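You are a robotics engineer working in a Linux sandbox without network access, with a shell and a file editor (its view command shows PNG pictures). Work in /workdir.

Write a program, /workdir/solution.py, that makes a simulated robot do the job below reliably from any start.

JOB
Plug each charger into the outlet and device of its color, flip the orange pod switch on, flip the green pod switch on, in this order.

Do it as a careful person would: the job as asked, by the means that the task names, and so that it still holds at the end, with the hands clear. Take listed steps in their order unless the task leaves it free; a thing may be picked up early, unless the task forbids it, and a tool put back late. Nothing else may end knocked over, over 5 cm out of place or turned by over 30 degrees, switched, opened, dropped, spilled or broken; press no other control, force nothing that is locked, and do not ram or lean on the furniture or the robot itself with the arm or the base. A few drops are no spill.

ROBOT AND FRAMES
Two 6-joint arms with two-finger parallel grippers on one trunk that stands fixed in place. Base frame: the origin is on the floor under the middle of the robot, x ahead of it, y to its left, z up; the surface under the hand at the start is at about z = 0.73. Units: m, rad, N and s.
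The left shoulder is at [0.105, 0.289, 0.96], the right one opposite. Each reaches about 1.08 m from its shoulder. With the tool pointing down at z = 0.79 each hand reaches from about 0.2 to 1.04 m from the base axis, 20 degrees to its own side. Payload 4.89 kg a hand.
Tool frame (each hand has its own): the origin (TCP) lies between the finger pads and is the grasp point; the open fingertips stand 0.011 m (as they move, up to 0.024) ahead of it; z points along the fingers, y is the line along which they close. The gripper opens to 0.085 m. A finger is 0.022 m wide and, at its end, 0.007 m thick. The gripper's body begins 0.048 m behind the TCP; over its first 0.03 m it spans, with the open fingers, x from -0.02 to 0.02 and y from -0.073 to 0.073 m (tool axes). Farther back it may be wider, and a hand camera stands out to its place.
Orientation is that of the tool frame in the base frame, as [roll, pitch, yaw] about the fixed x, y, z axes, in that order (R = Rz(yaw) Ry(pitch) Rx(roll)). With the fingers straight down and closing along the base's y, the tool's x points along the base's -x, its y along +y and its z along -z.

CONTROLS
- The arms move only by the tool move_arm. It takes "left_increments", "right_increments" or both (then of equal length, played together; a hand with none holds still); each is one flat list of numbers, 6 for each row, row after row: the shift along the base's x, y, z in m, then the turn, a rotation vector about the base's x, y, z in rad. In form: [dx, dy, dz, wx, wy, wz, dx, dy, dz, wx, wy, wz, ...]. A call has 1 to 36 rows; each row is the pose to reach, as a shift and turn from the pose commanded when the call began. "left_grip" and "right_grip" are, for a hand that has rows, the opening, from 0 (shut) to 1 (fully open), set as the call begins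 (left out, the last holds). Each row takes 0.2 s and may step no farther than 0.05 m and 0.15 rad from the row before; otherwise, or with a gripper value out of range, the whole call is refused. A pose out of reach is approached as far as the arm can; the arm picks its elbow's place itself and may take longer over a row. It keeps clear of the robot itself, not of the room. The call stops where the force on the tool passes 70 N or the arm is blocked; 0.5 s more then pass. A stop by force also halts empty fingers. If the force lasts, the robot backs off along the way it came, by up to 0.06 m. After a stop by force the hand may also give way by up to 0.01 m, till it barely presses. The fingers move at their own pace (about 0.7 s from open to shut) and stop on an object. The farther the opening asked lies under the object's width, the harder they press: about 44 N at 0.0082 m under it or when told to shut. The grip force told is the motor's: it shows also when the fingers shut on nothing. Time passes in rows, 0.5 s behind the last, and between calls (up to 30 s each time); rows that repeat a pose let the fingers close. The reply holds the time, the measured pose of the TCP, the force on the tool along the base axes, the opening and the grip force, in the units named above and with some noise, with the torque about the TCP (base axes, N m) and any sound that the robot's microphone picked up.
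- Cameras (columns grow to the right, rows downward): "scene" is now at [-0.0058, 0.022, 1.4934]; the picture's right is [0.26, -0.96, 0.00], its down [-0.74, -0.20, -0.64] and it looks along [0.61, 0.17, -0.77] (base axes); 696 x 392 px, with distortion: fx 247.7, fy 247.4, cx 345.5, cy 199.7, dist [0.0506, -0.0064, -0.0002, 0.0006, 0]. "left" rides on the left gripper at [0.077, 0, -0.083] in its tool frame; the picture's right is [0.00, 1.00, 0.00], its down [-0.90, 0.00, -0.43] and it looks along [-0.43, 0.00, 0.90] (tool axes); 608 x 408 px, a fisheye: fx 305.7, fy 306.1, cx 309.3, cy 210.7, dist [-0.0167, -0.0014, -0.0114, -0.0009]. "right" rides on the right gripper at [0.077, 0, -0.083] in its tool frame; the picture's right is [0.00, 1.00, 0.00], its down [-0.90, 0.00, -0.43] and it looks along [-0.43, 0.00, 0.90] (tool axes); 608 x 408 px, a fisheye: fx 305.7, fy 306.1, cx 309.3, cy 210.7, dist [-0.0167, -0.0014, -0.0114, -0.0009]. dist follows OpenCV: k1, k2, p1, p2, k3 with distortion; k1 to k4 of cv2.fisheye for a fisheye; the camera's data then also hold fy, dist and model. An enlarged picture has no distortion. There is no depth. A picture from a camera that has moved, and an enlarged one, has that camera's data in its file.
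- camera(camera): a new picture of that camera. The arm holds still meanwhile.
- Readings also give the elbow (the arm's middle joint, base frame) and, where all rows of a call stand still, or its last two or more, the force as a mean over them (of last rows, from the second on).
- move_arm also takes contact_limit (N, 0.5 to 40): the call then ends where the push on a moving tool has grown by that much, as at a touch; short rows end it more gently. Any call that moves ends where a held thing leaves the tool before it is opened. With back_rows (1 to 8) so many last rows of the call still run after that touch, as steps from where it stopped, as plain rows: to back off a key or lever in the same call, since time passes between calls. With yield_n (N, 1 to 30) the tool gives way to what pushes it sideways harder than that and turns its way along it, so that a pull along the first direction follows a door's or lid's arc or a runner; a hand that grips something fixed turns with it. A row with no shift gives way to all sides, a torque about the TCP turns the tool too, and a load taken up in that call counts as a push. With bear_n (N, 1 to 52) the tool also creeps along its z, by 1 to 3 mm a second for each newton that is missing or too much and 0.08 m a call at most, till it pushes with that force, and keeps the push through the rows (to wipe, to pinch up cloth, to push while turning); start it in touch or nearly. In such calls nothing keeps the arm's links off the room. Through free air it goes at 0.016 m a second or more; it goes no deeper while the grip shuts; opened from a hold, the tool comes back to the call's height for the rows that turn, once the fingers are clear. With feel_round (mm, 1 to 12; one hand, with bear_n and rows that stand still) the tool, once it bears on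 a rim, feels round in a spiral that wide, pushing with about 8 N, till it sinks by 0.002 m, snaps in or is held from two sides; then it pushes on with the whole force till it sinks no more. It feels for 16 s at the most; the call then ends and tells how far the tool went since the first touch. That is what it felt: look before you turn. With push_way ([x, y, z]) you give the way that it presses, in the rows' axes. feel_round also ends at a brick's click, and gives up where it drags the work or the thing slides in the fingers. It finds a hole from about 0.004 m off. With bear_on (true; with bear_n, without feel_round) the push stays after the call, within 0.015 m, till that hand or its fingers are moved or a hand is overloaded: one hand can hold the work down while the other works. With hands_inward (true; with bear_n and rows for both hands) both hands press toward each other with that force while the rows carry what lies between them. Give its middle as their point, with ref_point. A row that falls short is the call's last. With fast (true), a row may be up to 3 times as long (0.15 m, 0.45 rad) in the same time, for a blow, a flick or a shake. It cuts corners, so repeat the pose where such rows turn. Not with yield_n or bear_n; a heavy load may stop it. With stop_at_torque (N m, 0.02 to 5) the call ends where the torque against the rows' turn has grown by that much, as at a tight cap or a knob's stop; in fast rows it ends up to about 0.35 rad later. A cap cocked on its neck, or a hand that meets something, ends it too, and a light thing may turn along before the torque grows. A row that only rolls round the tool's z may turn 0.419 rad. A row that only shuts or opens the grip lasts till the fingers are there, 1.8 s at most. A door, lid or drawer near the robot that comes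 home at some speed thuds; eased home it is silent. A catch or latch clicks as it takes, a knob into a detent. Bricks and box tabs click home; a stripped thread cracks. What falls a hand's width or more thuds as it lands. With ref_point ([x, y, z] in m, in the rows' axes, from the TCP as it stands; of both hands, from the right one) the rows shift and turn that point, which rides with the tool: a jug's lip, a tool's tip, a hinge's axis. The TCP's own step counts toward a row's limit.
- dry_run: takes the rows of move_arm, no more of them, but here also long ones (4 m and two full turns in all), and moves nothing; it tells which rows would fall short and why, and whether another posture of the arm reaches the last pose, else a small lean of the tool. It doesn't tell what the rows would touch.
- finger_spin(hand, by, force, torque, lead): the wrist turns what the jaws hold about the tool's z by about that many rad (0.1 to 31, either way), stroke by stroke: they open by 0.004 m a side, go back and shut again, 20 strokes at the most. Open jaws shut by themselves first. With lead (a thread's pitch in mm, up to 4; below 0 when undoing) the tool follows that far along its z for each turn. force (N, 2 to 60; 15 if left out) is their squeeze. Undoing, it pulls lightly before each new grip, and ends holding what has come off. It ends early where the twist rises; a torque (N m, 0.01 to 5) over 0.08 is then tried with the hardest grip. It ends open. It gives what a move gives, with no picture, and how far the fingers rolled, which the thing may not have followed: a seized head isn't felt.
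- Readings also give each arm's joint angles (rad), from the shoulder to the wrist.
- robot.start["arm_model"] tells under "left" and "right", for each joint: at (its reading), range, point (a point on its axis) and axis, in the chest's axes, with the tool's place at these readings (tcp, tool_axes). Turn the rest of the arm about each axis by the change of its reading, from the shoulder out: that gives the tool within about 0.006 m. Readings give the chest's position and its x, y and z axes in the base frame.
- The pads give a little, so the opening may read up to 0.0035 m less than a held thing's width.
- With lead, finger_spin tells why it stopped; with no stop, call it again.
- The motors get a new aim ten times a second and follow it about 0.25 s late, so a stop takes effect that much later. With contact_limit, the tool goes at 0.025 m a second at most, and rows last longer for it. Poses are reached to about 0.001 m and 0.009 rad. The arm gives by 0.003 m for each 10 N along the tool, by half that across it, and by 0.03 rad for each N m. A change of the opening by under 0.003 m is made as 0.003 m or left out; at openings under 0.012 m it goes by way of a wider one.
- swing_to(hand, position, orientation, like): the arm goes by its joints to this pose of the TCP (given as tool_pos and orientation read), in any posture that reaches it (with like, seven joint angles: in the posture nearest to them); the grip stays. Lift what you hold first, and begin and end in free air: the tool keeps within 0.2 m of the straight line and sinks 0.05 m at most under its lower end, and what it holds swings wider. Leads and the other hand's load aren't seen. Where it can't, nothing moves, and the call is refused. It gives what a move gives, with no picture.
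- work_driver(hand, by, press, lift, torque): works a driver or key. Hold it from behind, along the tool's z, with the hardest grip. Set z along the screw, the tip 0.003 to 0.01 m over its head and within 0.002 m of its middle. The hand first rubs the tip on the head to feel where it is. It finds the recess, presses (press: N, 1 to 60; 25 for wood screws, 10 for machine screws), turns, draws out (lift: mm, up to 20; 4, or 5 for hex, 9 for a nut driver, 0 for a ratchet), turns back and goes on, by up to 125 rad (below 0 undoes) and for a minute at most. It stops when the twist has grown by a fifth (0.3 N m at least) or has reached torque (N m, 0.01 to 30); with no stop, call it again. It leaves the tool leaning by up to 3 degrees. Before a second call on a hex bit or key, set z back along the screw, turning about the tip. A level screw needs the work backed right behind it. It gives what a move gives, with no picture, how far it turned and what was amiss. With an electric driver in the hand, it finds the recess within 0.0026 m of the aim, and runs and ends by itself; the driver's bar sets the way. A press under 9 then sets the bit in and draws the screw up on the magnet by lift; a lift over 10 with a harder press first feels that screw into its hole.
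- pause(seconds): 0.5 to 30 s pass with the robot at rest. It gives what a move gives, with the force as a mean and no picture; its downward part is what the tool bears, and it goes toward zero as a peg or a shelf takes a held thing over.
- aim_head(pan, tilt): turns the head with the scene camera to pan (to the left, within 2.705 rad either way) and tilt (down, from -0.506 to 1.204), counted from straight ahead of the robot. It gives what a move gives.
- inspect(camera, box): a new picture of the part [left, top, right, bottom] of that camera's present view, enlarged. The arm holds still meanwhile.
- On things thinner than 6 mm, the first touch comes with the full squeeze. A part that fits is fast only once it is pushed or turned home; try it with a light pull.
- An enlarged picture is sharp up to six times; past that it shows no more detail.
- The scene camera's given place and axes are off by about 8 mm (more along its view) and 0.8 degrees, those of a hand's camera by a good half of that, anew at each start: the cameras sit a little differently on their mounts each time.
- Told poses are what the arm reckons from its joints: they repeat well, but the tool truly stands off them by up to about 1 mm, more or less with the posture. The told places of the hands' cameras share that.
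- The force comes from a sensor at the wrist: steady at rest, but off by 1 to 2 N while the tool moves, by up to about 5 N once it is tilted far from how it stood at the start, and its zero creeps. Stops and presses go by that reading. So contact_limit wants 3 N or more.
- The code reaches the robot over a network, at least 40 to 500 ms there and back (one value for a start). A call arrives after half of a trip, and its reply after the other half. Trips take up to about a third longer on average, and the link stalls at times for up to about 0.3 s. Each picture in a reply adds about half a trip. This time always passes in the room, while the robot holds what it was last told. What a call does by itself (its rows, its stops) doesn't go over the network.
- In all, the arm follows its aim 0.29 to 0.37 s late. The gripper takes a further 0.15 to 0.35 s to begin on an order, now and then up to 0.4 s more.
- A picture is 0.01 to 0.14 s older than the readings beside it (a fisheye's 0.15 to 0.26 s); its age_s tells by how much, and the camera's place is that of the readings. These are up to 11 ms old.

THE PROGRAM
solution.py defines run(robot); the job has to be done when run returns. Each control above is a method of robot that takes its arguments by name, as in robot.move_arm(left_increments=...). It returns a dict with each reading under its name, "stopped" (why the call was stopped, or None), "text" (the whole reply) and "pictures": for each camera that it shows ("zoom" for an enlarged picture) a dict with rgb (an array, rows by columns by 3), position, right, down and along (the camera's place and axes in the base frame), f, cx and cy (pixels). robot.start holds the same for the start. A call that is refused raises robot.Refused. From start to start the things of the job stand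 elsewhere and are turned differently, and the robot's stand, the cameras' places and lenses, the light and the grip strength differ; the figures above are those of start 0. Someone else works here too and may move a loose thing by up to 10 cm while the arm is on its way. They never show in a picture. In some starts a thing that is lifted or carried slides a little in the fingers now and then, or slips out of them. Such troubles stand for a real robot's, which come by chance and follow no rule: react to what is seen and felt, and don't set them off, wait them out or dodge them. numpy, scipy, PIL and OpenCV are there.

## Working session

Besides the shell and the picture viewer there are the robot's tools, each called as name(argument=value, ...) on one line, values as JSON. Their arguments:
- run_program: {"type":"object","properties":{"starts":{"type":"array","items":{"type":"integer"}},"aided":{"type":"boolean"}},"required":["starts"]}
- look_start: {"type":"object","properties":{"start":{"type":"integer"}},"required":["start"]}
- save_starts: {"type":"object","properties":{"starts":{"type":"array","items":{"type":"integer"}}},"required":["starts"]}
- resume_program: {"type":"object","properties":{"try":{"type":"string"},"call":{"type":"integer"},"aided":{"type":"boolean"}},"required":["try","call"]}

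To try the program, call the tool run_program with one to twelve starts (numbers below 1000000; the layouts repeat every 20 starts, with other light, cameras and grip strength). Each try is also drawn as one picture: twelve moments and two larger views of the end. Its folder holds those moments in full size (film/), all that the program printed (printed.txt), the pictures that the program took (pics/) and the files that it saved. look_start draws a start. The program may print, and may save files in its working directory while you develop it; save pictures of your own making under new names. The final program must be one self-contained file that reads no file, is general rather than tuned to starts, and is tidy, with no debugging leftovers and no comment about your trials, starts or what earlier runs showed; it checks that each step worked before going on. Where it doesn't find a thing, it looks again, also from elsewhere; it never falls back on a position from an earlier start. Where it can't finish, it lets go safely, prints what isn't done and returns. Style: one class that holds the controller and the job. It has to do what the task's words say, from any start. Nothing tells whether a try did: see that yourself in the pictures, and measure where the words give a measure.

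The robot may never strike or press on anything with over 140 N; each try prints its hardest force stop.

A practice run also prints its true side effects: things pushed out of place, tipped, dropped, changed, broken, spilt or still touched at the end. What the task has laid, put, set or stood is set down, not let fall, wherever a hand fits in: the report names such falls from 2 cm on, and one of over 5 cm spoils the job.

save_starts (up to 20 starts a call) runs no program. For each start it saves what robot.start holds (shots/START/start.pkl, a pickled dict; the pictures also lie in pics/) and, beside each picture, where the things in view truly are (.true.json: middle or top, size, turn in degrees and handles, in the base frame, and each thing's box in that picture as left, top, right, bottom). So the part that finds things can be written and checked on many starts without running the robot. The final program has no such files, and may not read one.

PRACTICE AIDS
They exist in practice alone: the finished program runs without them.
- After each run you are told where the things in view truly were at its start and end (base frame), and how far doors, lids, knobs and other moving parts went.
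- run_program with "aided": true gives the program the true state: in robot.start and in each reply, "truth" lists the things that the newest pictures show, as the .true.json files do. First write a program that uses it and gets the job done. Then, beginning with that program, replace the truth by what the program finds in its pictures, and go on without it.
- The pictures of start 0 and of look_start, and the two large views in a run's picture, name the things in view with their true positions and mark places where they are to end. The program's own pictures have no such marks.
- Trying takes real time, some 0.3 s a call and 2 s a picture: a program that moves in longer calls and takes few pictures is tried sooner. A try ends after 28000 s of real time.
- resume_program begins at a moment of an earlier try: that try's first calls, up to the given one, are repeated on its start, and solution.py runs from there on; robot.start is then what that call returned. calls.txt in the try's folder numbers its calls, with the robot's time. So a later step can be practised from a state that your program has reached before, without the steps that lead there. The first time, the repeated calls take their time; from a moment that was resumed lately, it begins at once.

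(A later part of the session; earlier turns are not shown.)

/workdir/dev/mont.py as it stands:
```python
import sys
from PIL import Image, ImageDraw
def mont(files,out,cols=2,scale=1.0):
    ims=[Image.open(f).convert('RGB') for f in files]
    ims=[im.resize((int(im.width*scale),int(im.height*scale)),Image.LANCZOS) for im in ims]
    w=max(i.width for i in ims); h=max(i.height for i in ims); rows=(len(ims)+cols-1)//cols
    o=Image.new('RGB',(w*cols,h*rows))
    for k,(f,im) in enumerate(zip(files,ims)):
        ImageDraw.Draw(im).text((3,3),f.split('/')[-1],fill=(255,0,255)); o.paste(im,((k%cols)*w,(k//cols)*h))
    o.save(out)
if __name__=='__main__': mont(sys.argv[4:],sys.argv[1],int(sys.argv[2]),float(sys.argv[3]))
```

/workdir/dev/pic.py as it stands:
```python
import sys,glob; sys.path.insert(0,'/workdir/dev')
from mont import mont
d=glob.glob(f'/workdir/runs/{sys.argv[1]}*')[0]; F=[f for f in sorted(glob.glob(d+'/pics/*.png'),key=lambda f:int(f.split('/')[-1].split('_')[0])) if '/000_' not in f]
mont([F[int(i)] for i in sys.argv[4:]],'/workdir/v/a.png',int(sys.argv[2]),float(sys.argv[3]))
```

```bash
cd /workdir; ls; wc -l src/*.py; python3 dev/lg.py 019_start117 | cut -c1-220 | head -150
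```

```text
dev
pics
runs
shots
solution.py
src
start0
v
  112 src/a_head.py
  180 src/b_cam.py
  236 src/c_find.py
   89 src/d_move.py
  137 src/e_setup.py
  108 src/f_room.py
  243 src/g_pick.py
  218 src/h_plug.py
   59 src/i_switch.py
    2 src/z_run.py
 1384 total
7 = fit_fingers ((pic0 pic1) (0.0851 0.028)) -> ([0.0 -0.0006 0.0055 0.0021 -0.0008 0.0023] 0.9767)
20 = find_row ((pic2 pic3 pic4 pic5 pic6 pic7) .) -> {orange=[0.723 0.536 0.73] green=[0.723 0.452 0.73] blue=[0.723 0.365 0.73]}
21 = find_row ((pic2 pic3 pic4 pic5 pic6 pic7) .) -> {orange=[0.729 0.185 0.73] green=[0.726 0.107 0.73] blue=[0.714 0.029 0.73]}
26 = fit_outlet ((pic8 pic9) orange <[723.0 536.0 772.0] ypr[-0.0 0.0 0.0]>) -> (<[720.5 534.8 771.9] ypr[-0.0 0.0 0.0]> 0.9181)
31 = fit_outlet ((pic10 pic11) green <[723.0 452.0 772.0] ypr[-0.0 0.0 0.0]>) -> (<[720.8 449.7 771.6] ypr[0.1 0.0 0.0]> 0.6977)
36 = fit_outlet ((pic12 pic13) blue <[723.0 365.0 772.0] ypr[-0.0 0.0 0.0]>) -> (<[720.2 364.7 772.1] ypr[-0.0 0.0 0.0]> 0.924)
39 = spot_ports (pic14 orange <[729.0 185.0 772.0] ypr[-5.5 0.0 0.0]> 0.07) -> ([0.7291 0.1857 0.7662] [0.729 0.1855 0.7838])
44 = spot_ports (pic15 orange <[729.1 185.7 766.2] ypr[-5.5 0.0 0.0]> 0.015) -> ([0.7293 0.1877 0.765] [0.7303 0.1989 0.7685] [0.7289 0.184 0.7832])
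45 = fit_port (pic15 orange <[729.3 187.7 765.0] ypr[-5.5 0.0 0.0]>) -> ([0.7293 0.1877 0.7649] 0.8571)
46 = fit_port (pic15 orange <[730.3 198.9 768.5] ypr[-5.5 0.0 0.0]>) -> ([0.7304 0.1996 0.7689] 0.125)
47 = fit_port (pic15 orange <[728.9 184.0 783.2] ypr[-5.5 0.0 0.0]>) -> ([0.729 0.1845 0.7839] 0.52)
48 = spot_ports (pic16 orange <[729.1 185.7 766.2] ypr[-5.5 0.0 0.0]> 0.015) -> ([0.7288 0.1833 0.765] [0.7303 0.1982 0.774] [0.729 0.1845 0.7832])
49 = fit_port (pic16 orange <[728.8 183.3 765.0] ypr[-5.5 0.0 0.0]>) -> ([0.7288 0.1831 0.7649] 0.9259)
50 = fit_port (pic16 orange <[730.3 198.2 774.0] ypr[-5.5 0.0 0.0]>) -> ([0.7303 0.1984 0.7756] 0.2692)
51 = fit_port (pic16 orange <[729.0 184.5 783.2] ypr[-5.5 0.0 0.0]>) -> ([0.7289 0.1838 0.7835] 0.3846)
54 = spot_ports (pic17 green <[726.0 107.0 772.0] ypr[-5.5 0.0 0.0]> 0.07) -> ([0.7259 0.1058 0.7698])
59 = spot_ports (pic18 green <[725.9 105.8 769.8] ypr[-5.5 0.0 0.0]> 0.015) -> ([0.7258 0.1045 0.7695] [0.7272 0.1197 0.768] [0.7259 0.106 0.787])
60 = fit_port (pic18 green <[725.8 104.5 769.5] ypr[-5.5 0.0 0.0]>) -> ([0.7258 0.1045 0.7694] 0.8571)
61 = fit_port (pic18 green <[727.2 119.7 768.0] ypr[-5.5 0.0 0.0]>) -> ([0.7273 0.1207 0.7676] 0.3333)
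62 = fit_port (pic18 green <[725.9 106.0 787.0] ypr[-5.5 0.0 0.0]>) -> ([0.726 0.1071 0.787] 0.2692)
63 = spot_ports (pic19 green <[725.9 105.8 769.8] ypr[-5.5 0.0 0.0]> 0.015) -> ([0.726 0.1072 0.7693] [0.7271 0.1182 0.7698] [0.7259 0.1058 0.787])
64 = fit_port (pic19 green <[726.0 107.2 769.3] ypr[-5.5 0.0 0.0]>) -> ([0.726 0.1073 0.7694] 0.7586)
65 = fit_port (pic19 green <[727.1 118.2 769.8] ypr[-5.5 0.0 0.0]>) -> ([0.7271 0.1188 0.7703] 0.125)
66 = fit_port (pic19 green <[725.9 105.8 787.0] ypr[-5.5 0.0 0.0]>) -> ([0.726 0.1067 0.7861] 0.2963)
69 = spot_ports (pic20 blue <[714.0 29.0 772.0] ypr[-5.5 0.0 0.0]> 0.07) -> ([0.7106 -0.0068 0.773] [0.7086 -0.0275 0.7745])
74 = spot_ports (pic21 blue <[710.6 -6.8 773.0] ypr[-5.5 0.0 0.0]> 0.015) -> ([0.7106 -0.0068 0.7742] [0.7095 -0.0178 0.7745])
75 = fit_port (pic21 blue <[710.6 -6.8 774.2] ypr[-5.5 0.0 0.0]>) -> ([0.7106 -0.0068 0.7743] 1)
76 = fit_port (pic21 blue <[709.5 -17.8 774.5] ypr[-5.5 0.0 0.0]>) -> ([0.7094 -0.0186 0.7756] 0.625)
77 = spot_ports (pic22 blue <[710.6 -6.8 773.0] ypr[-5.5 0.0 0.0]> 0.015) -> ([0.7101 -0.0113 0.7745])
78 = fit_port (pic22 blue <[710.1 -11.3 774.5] ypr[-5.5 0.0 0.0]>) -> ([0.7101 -0.0114 0.7746] 1)
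82 fit_lying pic23 orange charger {pose=<[649.5 460.6 746.9] ypr[75.8 0.0 0.0]> quality=1 on_side=False} T[650 461 747] y-14.0 t90
83 fit_lying pic23 green charger {pose=<[593.7 504.3 746.9] ypr[-93.9 0.0 0.0]> quality=0.08955 on_side=False} T[580 497 747] y-18.0 t90
86 < plan_grasp {hand=<[648.7 457.7 757.6] ypr[75.8 0.0 0.0]> opening=0.041 width=0.03 along=-0.003 firm=True cost=0.5 met=0 leads=()} 
92 < take None grip=<[2.9 0.6 -10.4] ypr[0.1 -0.4 0.1]>}
95 fit_part pic24 orange charger (<[649.8 460.0 749.0] ypr[75.8 0.2 0.1]> 1) T[650 461 749] y-14.0 t90
102 fit_part pic25 orange charger (<[650.3 535.0 788.3] ypr[0.4 0.1 0.3]> 1) T[652 535 789] y-89.0 t90
106 > insert ()
109   #62 t80 d[10.5 -0.0 -0.0 0.0 0.0 0.0] {contact_limit: 8} p[0.683 0.5348 0.7821] o[3.14 -0.005 3.138] F[-0.6 0.0 -0.2] w0.0301 stopped in row 6 (left hand): the force on the tool changed by as much a
116 < push False
121   #71 t88 d[1.9 -0.0 -0.0 0.0 0.0 0.0]  p[0.6948 0.5349 0.7825] o[3.14 -0.019 3.136] F[-32.1 -0.1 5.5] w0.0301  [heard: snap]
122 < push True
131 < insert True 
132 > confirm ((orange charger) True)
137 fit_part pic26 orange charger (<[696.2 535.1 771.7] ypr[0.1 -0.1 -0.0]> 1) T[698 535 772] y-90.0 t90
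138 < gap_at_socket 0.0003271 
139 PRINT orange charger is plugged in
143 fit_lying pic27 green charger {pose=<[579.9 495.7 746.9] ypr[71.7 0.0 0.0]> quality=0.7132 on_side=False} T[580 497 747] y-18.0 t90
144 fit_lying pic27 blue charger {pose=<[513.3 460.3 744.9] ypr[-59.6 0.0 0.0]> quality=0.2564 on_side=True} T[507 455 747] y-31.0 t90
147 < plan_grasp {hand=<[579.0 492.8 757.6] ypr[71.7 0.0 0.0]> opening=0.041 width=0.03 along=-0.003 firm=False cost=0.5 met=1 leads=[..]} 
148 > tow ((green charger) {pose=<[579.9, 49
160 fit_lying pic28 green charger {pose=<[569.3 536.3 746.9] ypr[72.1 0.0 0.0]> quality=0.7953 on_side=False} T[570 537 747] y-18.0 t90
163 < plan_grasp {hand=<[566.2 526.8 757.6] ypr[72.1 0.0 0.0]> opening=0.041 width=0.03 along=-0.01 firm=False cost=1.1 met=1 leads=[..]} 
164 > tow ((green charger) {pose=<[569.3, 53
176 fit_lying pic29 green charger {pose=<[541.3 558.0 746.9] ypr[80.3 0.0 0.0]> quality=0.8425 on_side=False} T[542 559 747] y-10.0 t90
179 < plan_grasp {hand=<[540.8 555.1 757.6] ypr[80.3 0.0 0.0]> opening=0.041 width=0.03 along=-0.003 firm=False cost=0.5 met=1 leads=[..]} 
180 > tow ((green charger) {pose=<[541.3, 55
192 fit_lying pic30 green charger {pose=<[512.0 570.3 746.9] ypr[91.4 0.0 0.0]> quality=0.8504 on_side=False} T[512 571 747] y2.0 t90
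195 < plan_grasp {hand=<[512.3 560.3 757.6] ypr[91.4 0.0 0.0]> opening=0.041 width=0.03 along=-0.01 firm=True cost=1.1 met=1 leads=()} 
201 < take None grip=<[9.8 0.4 -11.1] ypr[0.1 0.1 0.2]>}
204 fit_part pic31 green charger (<[512.5 570.7 748.2] ypr[91.4 0.0 0.1]> 0.8689) T[512 572 749] y2.0 t90
212 fit_part pic32 green charger (<[649.3 449.7 788.9] ypr[-0.1 -0.5 -0.4]> 0.8833) T[651 450 789] y-90.0 t90
216 > insert ()
218   #124 t176 d[9.7 -0.0 -0.0 0.0 0.0 0.0] {contact_limit: 8} p[0.6753 0.4497 0.783] o[-3.14 -0.005 3.136] F[-0.4 -0.2 -0.1] w0.0301 stopped in row 5 (left hand): the force on the tool changed by as muc
225 < push False
230   #133 t184 d[1.5 -0.0 -0.0 0.0 0.0 0.0]  p[0.6873 0.4498 0.7829] o[3.14 -0.014 3.137] F[-34.0 -1.2 7.7] w0.0301  [heard: snap]
231 < push True
240 < insert True 
241 > confirm ((green charger) True)
246 fit_part pic33 green charger (<[696.8 450.0 771.6] ypr[-0.0 -0.1 -0.1]> 0.908) T[698 450 771] y-90.0 t91
247 < gap_at_socket -0.0002208 
248 PRINT green charger is plugged in
252 fit_lying pic34 blue charger {pose=<[529.8 436.9 746.9] ypr[25.6 0.0 0.0]> quality=0.9538 on_side=False} T[531 437 747] y-64.0 t90
255 fit_lying pic35 blue charger {pose=<[530.3 436.6 746.9] ypr[25.7 0.0 0.0]> quality=0.9921 on_side=False} T[531 437 747] y-64.0 t90
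258 < plan_grasp {hand=<[521.3 432.3 757.6] ypr[25.7 0.0 0.0]> opening=0.041 width=0.03 along=-0.01 firm=True cost=1.1 met=2 leads=()} 
264 < take None grip=<[10.2 0.5 -10.3] ypr[-0.2 -0.0 -0.1]>}
267 fit_part pic36 blue charger (<[530.3 436.4 748.6] ypr[25.8 0.0 -0.1]> 1) T[531 437 749] y-64.0 t90
275 fit_part pic37 blue charger (<[650.2 365.1 789.4] ypr[0.2 -0.0 -0.3]> 0.9836) T[652 365 789] y-90.0 t90
279 > insert ()
282   #159 t224 d[10.5 -0.0 -0.0 0.0 0.0 0.0] {contact_limit: 8} p[0.6754 0.365 0.7819] o[-3.142 -0.003 3.135] F[0.8 0.1 0.0] w0.0301 stopped in row 6 (left hand): the force on the tool changed by as much
289 < push False
297   #171 t234 d[1.5 -0.0 -0.0 0.0 0.0 0.0]  p[0.6863 0.3647 0.7815] o[3.14 -0.03 3.138] F[-48.7 0.5 9.9] w0.0301  [heard: snap]
298 < push True
307 < insert True 
308 > confirm ((blue charger) True)
313 fit_part pic38 blue charger (<[693.9 364.2 771.8] ypr[1.3 -0.1 -0.1]> 0.9318) T[695 364 772] y-89.0 t91
314 < gap_at_socket 0.002543 
315 > press_home ((blue charger) 0.002543)
334 < push False 
346 fit_part pic39 blue charger (<[694.4 364.2 772.0] ypr[1.5 0.2 -0.0]> 0.9667) T[696 364 773] y-89.0 t88
347 < gap_at_socket 0.002045 
348 PRINT blue charger is plugged in
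349 > search (((orange plug) (green plug) (b
361 fit_lying pic44 orange plug {pose=<[625.4 219.9 735.9] ypr[-71.7 0.0 0.0]> quality=1 on_side=False} T[625 222 737] y-72.0 t87
362 fit_lying pic44 green plug {pose=<[563.3 174.8 738.4] ypr[-118.7 0.0 0.0]> quality=0.8 on_side=False} T[576 79 736] y-167.0 t90
365 < plan_grasp {hand=<[624.2 223.7 755.4] ypr[-71.7 0.0 0.0]> opening=0.023 width=0.012 along=-0.004 firm=True cost=0.2 met=0 leads=()} 
371 < take None grip=<[4.0 0.9 -19.8] ypr[-0.0 0.0 0.0]>}
374 fit_part pic45 orange plug (<[624.5 220.2 737.6] ypr[-71.6 0.6 -0.1]> 0.6667) T[624 222 739] y-72.0 t87
375 fit_part pic45 orange plug (<[624.4 220.3 738.0] ypr[-71.6 2.5 -0.1]> 0.8919) T[624 222 739] y-72.0 t87
382 fit_part pic46 orange plug (<[667.6 185.8 778.1] ypr[-0.2 -0.0 -0.0]> 0.875) T[667 186 778] y0.0 t89
386 > insert ()
389   #228 t307 d[9.8 0.0 0.0 0.0 0.0 0.0] {contact_limit: 8} p[0.6949 0.186 0.7953] o[3.135 0.038 -3.138] F[1.4 -0.1 2.4] w0.0119 stopped in row 4 (left hand): the force on the tool changed by as much as
395   #233 t312 d[1.5 0.0 0.0 0.0 0.0 0.0]  p[0.7021 0.1862 0.7958] o[3.133 0.024 -3.14] F[-13.9 1.0 5.5] w0.0119  [heard: snap]
396 < push True
402 < insert True 
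403 > confirm ((orange plug) True)
408 fit_part pic47 orange plug (<[706.3 186.4 775.9] ypr[0.2 0.0 0.0]> 0.8919) T[705 186 777] y-21.0 t89
409 < gap_at_socket 0.001026 
410 PRINT orange plug is plugged in
414 fit_lying pic48 green plug {pose=<[575.7 77.9 735.9] ypr[-76.7 0.0 0.0]> quality=0.9474 on_side=False} T[576 79 736] y-167.0 t90
417 < plan_grasp {hand=<[574.8 81.8 755.4] ypr[-76.7 0.0 0.0]> opening=0.023 width=0.012 along=-0.004 firm=True cost=0.2 met=0 leads=()} 
423 < take None grip=<[3.7 -0.1 -18.8] ypr[0.2 0.1 0.4]>}
426 fit_part pic49 green plug (<[575.8 78.1 737.9] ypr[-76.8 -0.1 -0.1]> 1) T[576 79 738] y-167.0 t90
433 fit_part pic50 green plug (<[667.2 106.3 778.7] ypr[0.0 0.4 0.3]> 0.9722) T[667 106 778] y-90.0 t90
437 > insert ()
439   #252 t342 d[10.3 0.0 0.0 0.0 0.0 0.0] {contact_limit: 8} p[0.6953 0.1066 0.7947] o[-3.133 0.005 3.14] F[1.5 0.2 2.3] w0.0119 stopped in row 3 (left hand): the force on the tool changed by as much as
445   #257 t346 d[1.6 0.0 0.0 0.0 0.0 0.0]  p[0.7028 0.1064 0.7949] o[-3.136 -0.012 3.142] F[-14.1 3.5 6.4] w0.0119  [heard: snap]
446 < push True
453 < insert True 
454 > confirm ((green plug) True)
459 fit_part pic51 green plug (<[706.4 106.4 775.9] ypr[0.0 -0.0 0.0]> 0.9459) T[705 107 776] y-90.0 t90
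460 < gap_at_socket 0.001186 
461 PRINT green plug is plugged in
465 fit_lying pic52 blue plug {pose=<[408.7 28.5 735.9] ypr[-104.2 0.0 0.0]> quality=1 on_side=False} T[409 30 736] y166.0 t90
468 < plan_grasp {hand=<[409.6 32.3 755.4] ypr[-104.2 0.0 0.0]> opening=0.023 width=0.012 along=-0.004 firm=True cost=0.2 met=0 leads=()} 
474 < take None grip=<[4.0 -0.1 -19.0] ypr[-0.3 -0.0 -0.4]>}
477 fit_part pic53 blue plug (<[408.8 29.3 738.4] ypr[-104.2 -0.1 -0.0]> 1) T[409 30 738] y166.0 t90
484 fit_part pic54 blue plug (<[668.3 -10.3 779.0] ypr[0.0 -0.3 -0.3]> 0.8611) T[668 -10 778] y-90.0 t90
488 > insert ()
492   #279 t387 d[9.7 0.0 0.0 0.0 0.0 0.0] {contact_limit: 8} p[0.6945 -0.0111 0.7805] o[3.138 -0.002 -3.129] F[0.4 0.3 0.5] w0.0119 stopped in row 3 (left hand): the force on the tool changed by as much 
497   #284 t393 d[9.4 0.0 0.0 0.0 0.0 0.0] {contact_limit: 8} p[0.6954 -0.0104 0.7819] o[-3.141 -0.006 -3.129] F[1.5 0.1 1.2] w0.0119 stopped in row 3 (left hand): the force on the tool changed by as much
502   #289 t399 d[10.7 0.0 0.0 0.0 0.0 0.0] {contact_limit: 8} p[0.695 -0.0108 0.7785] o[3.138 -0.01 -3.131] F[-0.5 0.3 -0.2] w0.0119 stopped in row 5 (left hand): the force on the tool changed by as much
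505   #292 t403 d[9.9 0.0 0.0 0.0 0.0 0.0] {contact_limit: 8} p[0.6953 -0.0095 0.7798] o[3.136 -0.016 -3.131] F[-0.2 0.4 -0.2] w0.0119 stopped in row 5 (left hand): the force on the tool changed by as muc
510   #297 t409 d[9.9 0.0 0.0 0.0 0.0 0.0] {contact_limit: 8} p[0.6951 -0.0114 0.7803] o[3.135 -0.007 -3.14] F[0.2 0.4 0.1] w0.0119 stopped in row 5 (left hand): the force on the tool changed by as much a
518   #304 t417 d[1.7 0.0 0.0 0.0 0.0 0.0]  p[0.7035 -0.0104 0.7822] o[3.133 -0.019 3.142] F[-8.9 1.0 0.0] w0.0119  [heard: snap]
519 < push True
526 < insert True 
527 > confirm ((blue plug) True)
532 fit_part pic55 blue plug (<[707.2 -10.0 762.4] ypr[0.1 -0.0 0.0]> 0.9459) T[706 -10 763] y-90.0 t89
533 < gap_at_socket 0.0004541 
534 PRINT blue plug is plugged in
535 > confirm ((orange charger) True)
539 fit_part pic56 orange charger (<[696.1 534.9 771.7] ypr[0.1 -0.0 0.0]> 1) T[698 535 772] y-90.0 t91
540 < gap_at_socket 0.0004515 
541 > confirm ((green charger) True)
545 fit_part pic57 green charger (<[696.5 450.1 771.7] ypr[-0.0 -0.1 -0.0]> 0.931) T[698 450 771] y-90.0 t91
546 < gap_at_socket 4.659e-05 
547 > confirm ((blue charger) True)
551 fit_part pic58 blue charger (<[693.8 364.3 771.9] ypr[1.3 -0.0 -0.0]> 0.9773) T[695 364 772] y-89.0 t90
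552 < gap_at_socket 0.002614 
553 > press_home ((blue charger) 0.002614)
```

```bash
cd /workdir; cat src/a_head.py src/h_plug.py
```

```text
"""Plugs each charger into the outlet and the device of its colour, then switches both pods on.

The left arm does the work, guided by its own camera. Poses are 4 x 4 matrices in the base
frame. The hand's frame sits at the TCP with z up the fingers, y along the closing line and x
away from the camera. A part's frame sits in the middle of its body with x along its prongs, so
a hand that holds a part squarely has the part's axes.
"""
import itertools
from types import SimpleNamespace

import cv2
import numpy as np
from scipy.spatial.distance import cdist
from scipy.spatial.transform import Rotation


class ChargingJob:
    COLOURS = ('orange', 'green', 'blue')
    HUES = {'orange': (0.63, 0.78), 'green': (-0.75, 0.65), 'blue': (-0.77, -0.64)}
    SWITCHES = ('orange', 'green')

    # The two ends of a lead: the body's size and edge radius, the prongs' length and the black
    # sleeve through which the lead leaves the body.
    SHAPES = {
        'charger': SimpleNamespace(size=np.array([0.048, 0.030, 0.034]), radius=0.0043,
                                   prongs=0.016, sleeve=0.0115, sleeve_radius=0.0039),
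        'plug': SimpleNamespace(size=np.array([0.026, 0.012, 0.012]), radius=0.0025,
                                prongs=0.009, sleeve=0.0094, sleeve_radius=0.0029),
    }
    LEAD_WIDTH = 0.0033
    LEAD_REACH = 0.62
    OUTLET_HEIGHT = 0.042
    PORT_HEIGHTS = {'orange': 0.046, 'green': 0.046, 'blue': 0.0325}
    OUTLET_FRAME = np.array([0.046, 0.040])
    KNOB = np.array([0.0045, 0.0045, 0.0055])

    TOOL_TO_HAND = np.diag([-1.0, 1.0, -1.0])
    CAMERA_PLACE = np.array([-0.0769, 0.0, 0.0826])
    CAMERA_AXES = np.array([[0.0, 0.9026, 0.4305], [1.0, 0.0, 0.0], [0.0, 0.4305, -0.9026]])
    FULL_OPENING = 0.085
    STIFFNESS = 3300

    HOVER = 0.1
    CARRY = 0.042
    STANDOFF = 0.012
    MOST_TRIES = 12
    PROBES = ((0, 0), (0, 1), (0, -1), (1, 0), (-1, 0), (0, 2), (0, -2), (0, 0),
              (1, 1), (-1, -1), (-1, 1), (1, -1), (0, 3), (0, -3))

    def __init__(self, robot):
        self.robot = robot
        self.reading = robot.start
        self.mount_error = np.zeros(6)
        self.cast = np.zeros(2)
        self.table = 0.73
        self.sockets = {}
        self.lying = {}
        self.decoys = {(colour, kind): [] for colour in self.COLOURS for kind in self.SHAPES}
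        self.missed = {part: [] for part in self.decoys}
        self.tries = dict.fromkeys(self.decoys, 0)
        self.tangled = set()
        self.seated = set()
        self.switched = []
        self.held = None
        self.unloaded = np.zeros(3)

    # ------------------------------------------------------------------ geometry

    @staticmethod
    def pose(position=(0, 0, 0), yaw=0.0, pitch=0.0, roll=0.0):
        pose = np.eye(4)
        pose[:3, :3] = Rotation.from_euler('xyz', [roll, pitch, yaw]).as_matrix()
        pose[:3, 3] = position
        return pose

    @staticmethod
    def apply(pose, points):
        return np.asarray(points) @ pose[:3, :3].T + pose[:3, 3]

    @staticmethod
    def yaw_of(pose):
        return float(np.arctan2(-pose[0, 1], pose[1, 1]))

    @staticmethod
    def grid(*axes):
        return np.stack(np.meshgrid(*axes, indexing='ij'), -1)

    @staticmethod
    def fingertip(opening):
        """How far the fingertips stand below the TCP at this opening."""
        link = 0.0574
        return 0.024 - link + np.sqrt(link ** 2 - ((opening - 0.0115) / 2) ** 2)

    @staticmethod
    def rounded_box(size, radius):
        turns = np.linspace(0, np.pi / 2, 6)
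        corner = np.array([[np.cos(a) * np.cos(b), np.sin(a) * np.cos(b), np.sin(b)]
                           for a in turns for b in turns])
        corner = np.asarray(size) / 2 - radius + radius * corner
        return np.concatenate([corner * signs for signs in itertools.product((-1, 1), repeat=3)])

    @staticmethod
    def rod(start, end, radius):
        turns = np.linspace(0, 2 * np.pi, 32, endpoint=False)
        return np.array([[x, radius * np.cos(a), radius * np.sin(a)] for x in (start, end) for a in turns])

    def finger_pad(self, opening, side):
        turns = np.linspace(0, np.pi / 2, 7)
        section = np.r_[0.005 * np.c_[np.cos(turns), 1 - np.sin(turns)] + [0.006, 0], [[0.011, 0.038]]]
        return np.array([[end * x, side * (opening / 2 + y), z - self.fingertip(opening)]
                         for x, z in section for end in (-1, 1) for y in (0, 0.0065)])

    # ------------------------------------------------------------------ plugging in

    def before_socket(self, part, gap):
        """The part's pose with its prongs' tips this far in front of the socket."""
        return self.home(part) @ self.pose([-self.SHAPES[part[1]].prongs - gap, 0, 0])

    def depth(self):
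        """How far the held part's prongs are in its socket."""
        part = self.held.part
        return self.apply(np.linalg.inv(self.before_socket(part, 0)), (self.hand() @ self.held.grip)[:3, 3])[0]

    def bring(self):
        """Carries the held part to the front of its socket, around what is plugged in already."""
        part = self.held.part
        now = self.lift()
        socket = self.sockets[part]
        start = self.apply(np.linalg.inv(socket), now[:3, 3])
        ready = self.apply(np.linalg.inv(socket), self.before_socket(part, 0.03)[:3, 3])
        lane = min(ready[0], -0.06)
        for other in self.seated:
            across = self.apply(np.linalg.inv(socket), self.sockets[other][:3, 3])[1]
            if min(start[1], 0) - 0.05 < across < max(start[1], 0) + 0.05:
                lane = min(lane, -self.corridor(other).half[0] * 2 - 0.04)
        if start[0] > lane:
            self.carry(self.pose(socket[:3, :3] @ [lane - start[0], 0, 0]) @ now)
        if lane < ready[0] - 0.01:
            self.carry(socket @ self.pose([lane, 0, start[2]]))
        self.carry(socket @ self.pose([ready[0], 0, start[2]]), hold=2)
        self.measure_grip()
        self.check_grip_serves()
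        self.carry(self.raised(self.before_socket(part, self.STANDOFF), start[2]))

    def check_grip_serves(self):
        """The fingers must stay behind the part's front, cover enough of it and stand about upright."""
        half = self.SHAPES[self.held.part[1]].size / 2
        hand = np.linalg.inv(self.held.grip)
        tips = self.apply(hand, [[0.011, 0, -self.fingertip(self.held.width)],
                                 [0.011, 0, 0.01 - self.fingertip(self.held.width)],
                                 [-0.011, 0, -self.fingertip(self.held.width)]])
        if (tips[:2, 0].max() > half[0] - 0.001 or tips[0, 0] < 0.012 - half[0] or tips[[0, 2], 2].mean() > 0.0005
                or tips[:, 2].min() < -half[2] - 0.008 or hand[2, 2] < np.cos(0.2)):
            raise RuntimeError('it has slid in the fingers')

    def line_up(self, offset):
        """Sets the prongs just in front of the socket, shifted across it by an offset."""
        target = self.before_socket(self.held.part, 0.003) @ self.pose([0, *offset])
        for _ in range(3):
            went = self.shift(*self.way_to(target @ np.linalg.inv(self.held.grip)), hold=2, contact_limit=5)
            self.check_held()
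            miss = self.apply(np.linalg.inv(target), (self.hand() @ self.held.grip)[:3, 3])
            if not went:
                target = target @ self.pose([min(miss[0], 0) - 0.002, 0, 0])
            elif np.linalg.norm(miss[1:]) < 0.0004:
                return

    def push(self, way, rest, travel, limit):
        """Pushes along a way in short steps, up to a force, until something snaps. Returns whether it did."""
        start = self.hand()[:3, 3]
        for _ in range(25):
            left = travel - (self.hand()[:3, 3] - start) @ way
            spare = limit - (rest - self.force()) @ way
            if spare < 2 or left < -0.003:
                break
            went = self.shift(way * np.clip(min(left / 2, spare / self.STIFFNESS), 0.0015, 0.003))
            if self.heard('snap') or self.heard('click'):
                return True
            if not went:
                break
        return False

    def relax(self, rest):
        """Takes the load off the hand, so that it doesn't lurch when the fingers open."""
        for _ in range(5):
            load = self.force() - rest
            if np.linalg.norm(load) < 2.5:
                return
            self.shift(0.75 * load / self.STIFFNESS, hold=1)

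    def insert(self):
        """Feels for the socket with light pushes, then pushes the held part in. Returns whether it snapped."""
        part = self.held.part
        inward, prongs = self.sockets[part][:3, 0], self.SHAPES[part[1]].prongs
        entered = 0.0033
        for offset in self.PROBES:
            self.line_up(np.array(offset) * 0.0014)
            rest = self.force()
            self.shift(inward * (0.007 - self.depth()), step=0.002, contact_limit=8)
            self.check_held()
            snapped = self.heard('snap') or (self.depth() > 0 and self.push(inward, rest, prongs - self.depth(), 22))
            if snapped or self.depth() > entered:
                snapped = snapped or self.push(inward, rest, prongs - self.depth(), 58)
                self.relax(rest)
                self.let_go()
                return snapped
            entered = np.clip(self.depth() + 0.0024, 0.002, entered)
            self.shift(-inward * (0.003 + max(self.depth(), 0) + (rest - self.force()) @ inward / self.STIFFNESS))
        raise RuntimeError("the prongs don't find the socket")

    def gap_at_socket(self, part):
        """How far the part stands out of its socket, or None if it isn't in it."""
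        home = self.home(part)
        prongs = self.SHAPES[part[1]].prongs
        for back, rise, loose in ((0.01, 0.01, 1), (-0.06, 0.015, 2), (0.03, 0.03, 3)):
            self.travel(self.pose([*self.apply(home, [-back, 0, 0])[:2], self.table + self.HOVER + rise],
                                  self.yaw_of(home)), opening=0.05)
            shot = self.zoom(home[:3, 3], 0.05)
            for out in (0, prongs / 3, 2 * prongs / 3):
                spread = [0.004, *(loose * np.array([0.001, 0.0003, 0.03, 0.01, 0.01]))]
                pose, quality = self.fit_part(shot, *part, home @ self.pose([-out, 0, 0]), spread,
                                              (30, 15, 8, 4), hidden='front')
                gap = -self.apply(np.linalg.inv(home), pose[:3, 3])[0]
                if quality > 0.7 and -0.002 < gap < prongs:
                    return gap
        return None

    def reach_around(self, hand, opening):
        """Brings the open fingers down on both sides of a part that is in its socket."""
        self.go(self.raised(hand, self.table + self.HOVER - hand[2, 3]), opening=opening, hold=3)
        self.unloaded = self.force()
        self.shift(*self.way_to(hand), step=0.008, contact_limit=5)
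        if self.hand()[2, 3] > hand[2, 3] + 0.003:
            raise RuntimeError('the fingers met something on their way down')

    def press_home(self, part, gap):
        """Takes a part that stands out of its socket by the sleeve and pushes it in from behind."""
        shape = self.SHAPES[part[1]]
        width = 2 * shape.sleeve_radius
        behind = [-gap - shape.size[0] / 2 - 0.0135, 0, self.fingertip(width) - 0.005]
        self.reach_around(self.home(part) @ self.pose(behind), width + 0.009)
        self.set_opening(width + 0.003 if part[1] == 'charger' else 0)
        self.push(self.sockets[part][:3, 0], self.unloaded, gap + 0.0025, 58)
        self.relax(self.unloaded)
        self.set_opening(width + 0.009)

    def regrasp(self, part, gap):
        """Takes hold of the body of a part that is stuck in its socket."""
        size = self.SHAPES[part[1]].size
        pose = self.home(part) @ self.pose([-gap, 0, 0])
        self.reach_around(pose @ self.pose([-0.004, 0, self.fingertip(size[1]) - 0.37 * size[2]]), size[1] + 0.011)
        self.set_opening(0)
        self.hold(part, pose)

    def confirm(self, part, snapped):
        """Looks whether a part is fully in its socket, and presses it home if it is only partly in."""
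        self.seated.discard(part)
        for presses in range(3):
            gap = self.gap_at_socket(part)
            if gap is None:
                raise RuntimeError("it isn't in its socket")
            if gap < 0.0023 and (snapped or presses):
                self.seated.add(part)
                return
            if presses < 2:
                self.press_home(part, gap)
        self.regrasp(part, gap)
        raise RuntimeError("it won't go all the way in")

    def plug_in(self, part):
        """One try at a part. It may end with the part only moved to where it is easier to take."""
        seen = self.examine(part)
        grasp = self.plan_grasp(part, seen)
        if not grasp.firm or self.blockers(part):
            self.tow(part, seen, grasp)
            return
        self.take(part, seen, grasp)
        if self.held.on_side:
            self.stand_up()
            return
        self.measure_grip()
        self.bring()
        self.confirm(part, self.insert())
        print(' '.join(part), 'is plugged in')

    def recover(self):
        """Ends a failed try with nothing in the hand."""
        if not self.held:
            return
        part = self.held.part
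        try:
            if part not in self.tangled:
                if self.depth() > -0.025:
                    self.shift(-self.sockets[part][:3, 0] * (self.depth() + 0.03), step=0.008)
                self.set_down()
        except RuntimeError as trouble:
            print(f"{' '.join(part)}: {trouble}")
        if self.held:
            self.take_back()
            self.lying = {other: seen for other, seen in self.lying.items() if other == part}

    def plug_all(self, kind):
        """Plugs in all parts of one kind, those nearest to their sockets first."""
        while left := [(colour, kind) for colour in self.COLOURS if (colour, kind) not in self.seated]:
            unseen = [part for part in left if part not in self.lying]
            if unseen:
                self.search(unseen, self.sockets[unseen[0]][:3, 3] - [0.1, 0.05, 0])
            part = min(left, key=lambda part: (bool(self.blockers(part)), -self.lying[part].pose[0, 3]))
            part = (self.blockers(part) or [part])[0]
            self.tries[part] += 1
            if self.tries[part] > self.MOST_TRIES:
                raise RuntimeError(f"the {' '.join(part)} won't go in")
            try:
                self.plug_in(part)
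            except RuntimeError as trouble:
                print(f"{' '.join(part)}: {trouble}; trying again")
                self.recover()

    def connect(self):
        """Plugs in both ends of each lead, until a last look finds all six still in."""
        while len(self.seated) < len(self.sockets):
            self.plug_all('charger')
            self.plug_all('plug')
            for part in self.sockets:
                try:
                    self.confirm(part, True)
                except RuntimeError as trouble:
                    print(f"{' '.join(part)}: {trouble}")
                    self.recover()
```

```bash
cd /workdir; python3 dev/lg.py 019_start117 553 700 | cut -c1-200; python3 dev/pic.py 019_start117 3 0.8 pic27 pic30 pic35 pic37 pic38 pic39
```

```text
553 > press_home ((blue charger) 0.002614)
572 < push False 
584 fit_part pic59 blue charger (<[693.7 364.8 771.9] ypr[0.7 0.1 0.0]> 1) T[695 365 772] y-89.0 t90
585 < gap_at_socket 0.002726 
586 > press_home ((blue charger) 0.002726)
604 < push False 
615 fit_part pic60 blue charger (<[694.3 364.4 771.9] ypr[1.3 0.2 0.0]> 1) T[695 364 773] y-89.0 t89
616 < gap_at_socket 0.00209 
617 > confirm ((orange plug) True)
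621 fit_part pic61 orange plug (<[706.0 186.6 775.9] ypr[-0.0 0.0 -0.0]> 0.8649) T[705 187 776] y-32.0 t89
622 < gap_at_socket 0.00127 
623 > confirm ((green plug) True)
627 fit_part pic62 green plug (<[706.7 105.9 775.9] ypr[0.2 -0.0 0.0]> 0.9211) T[705 107 776] y-90.0 t90
628 < gap_at_socket 0.0008857 
629 > confirm ((blue plug) True)
633 fit_part pic63 blue plug (<[707.2 -9.9 762.4] ypr[-0.7 -0.0 0.0]> 0.9211) T[706 -10 763] y-91.0 t90
634 < gap_at_socket 0.0004749 
635 > switch_on (orange)
636 > locate_knob (orange)
641 = spot_knobs (pic64 <[745.3 186.3 785.9] ypr[0.1 0.0 0.0]>) -> ([0.7533 0.1831 0.7886] [0.7206 0.1618 0.7886] [0.7153 0.162 0.7886])
642 = spot_knobs (pic65 <[745.3 186.3 785.9] ypr[0.1 0.0 0.0]>) -> ([0.7533 0.1831 0.7886] [0.7523 0.1993 0.7886] [0.7518 0.1618 0.7886])
643 = fit_knob ((pic64 pic65) <[753.3 183.1 788.6] ypr[0.1 0.0 0.0]>) -> (<[753.9 182.8 788.5] ypr[0.1 0.0 0.0]> 0.6452)
644 = slot_ahead (pic64 orange <[753.9 182.8 788.5] ypr[0.1 0.0 0.0]>) -> 0.0115
645 = slot_ahead (pic65 orange <[753.9 182.8 788.5] ypr[0.1 0.0 0.0]>) -> 0.01125
646 < locate_knob (<[753.9 182.8 788.6] ypr[0.1 0.0 0.0]> False) 
653   #383 t502 d[-1.5 -0.0 -0.0 0.0 0.0 0.0]  p[0.7607 0.1827 0.8113] o[-3.14 0.002 3.14] F[1.8 0.3 0.1] w0.0  [heard: click]
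654 < push True 
658 < push False 
660 > locate_knob (orange)
666 = spot_knobs (pic66 <[745.3 186.3 785.9] ypr[0.1 0.0 0.0]>) -> ([0.7473 0.1831 0.7886] [0.7206 0.1623 0.7886] [0.7153 0.1623 0.7886])
667 = spot_knobs (pic67 <[745.3 186.3 785.9] ypr[0.1 0.0 0.0]>) -> ([0.7473 0.1833 0.7886] [0.7523 0.1996 0.7886] [0.7521 0.1621 0.7886])
668 = fit_knob ((pic66 pic67) <[747.8 183.2 787.8] ypr[0.1 0.0 0.0]>) -> (<[747.9 183.2 788.4] ypr[0.1 0.0 0.0]> 0.6935)
669 = slot_ahead (pic66 orange <[747.9 183.2 788.4] ypr[0.1 0.0 0.0]>) -> 0.00525
670 = slot_ahead (pic67 orange <[747.9 183.2 788.4] ypr[0.1 0.0 0.0]>) -> 0.005
671 < locate_knob (<[747.9 183.2 788.5] ypr[0.1 0.0 0.0]> True) 
672 PRINT the orange pod is switched on
673 > switch_on (green)
674 > locate_knob (green)
679 = spot_knobs (pic68 <[745.5 106.4 785.9] ypr[0.1 0.0 0.0]>) -> ([0.7533 0.1029 0.7886] [0.7283 0.1269 0.7886] [0.7225 0.1201 0.7886])
680 = spot_knobs (pic69 <[745.5 106.4 785.9] ypr[0.1 0.0 0.0]>) -> ([0.7531 0.1024 0.7886])
681 = fit_knob ((pic68 pic69) <[754.3 102.6 787.0] ypr[0.1 0.0 0.0]>) -> (<[754.8 102.5 787.6] ypr[0.1 0.0 0.0]> 0.7258)
682 = slot_ahead (pic68 green <[754.8 102.5 787.6] ypr[0.1 0.0 0.0]>) -> 0.0115
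683 = slot_ahead (pic69 green <[754.8 102.5 787.6] ypr[0.1 0.0 0.0]>) -> 0.01175
684 < locate_knob (<[754.8 102.5 788.1] ypr[0.1 0.0 0.0]> False) 
692   #402 t520 d[-1.5 -0.0 -0.0 0.0 0.0 0.0]  p[0.7607 0.1021 0.8114] o[-3.141 0.004 -3.14] F[1.1 0.7 0.2] w0.0  [heard: click]
693 < push True 
697 < push False 
699 > locate_knob (green)Traceback (most recent call last):
  File "/workdir/dev/pic.py", line 4, in <module>
    mont([F[int(i)] for i in sys.argv[4:]],'/workdir/v/a.png',int(sys.argv[2]),float(sys.argv[3]))
            ~~~^^^
ValueError: invalid literal for int() with base 10: 'pic27'
```

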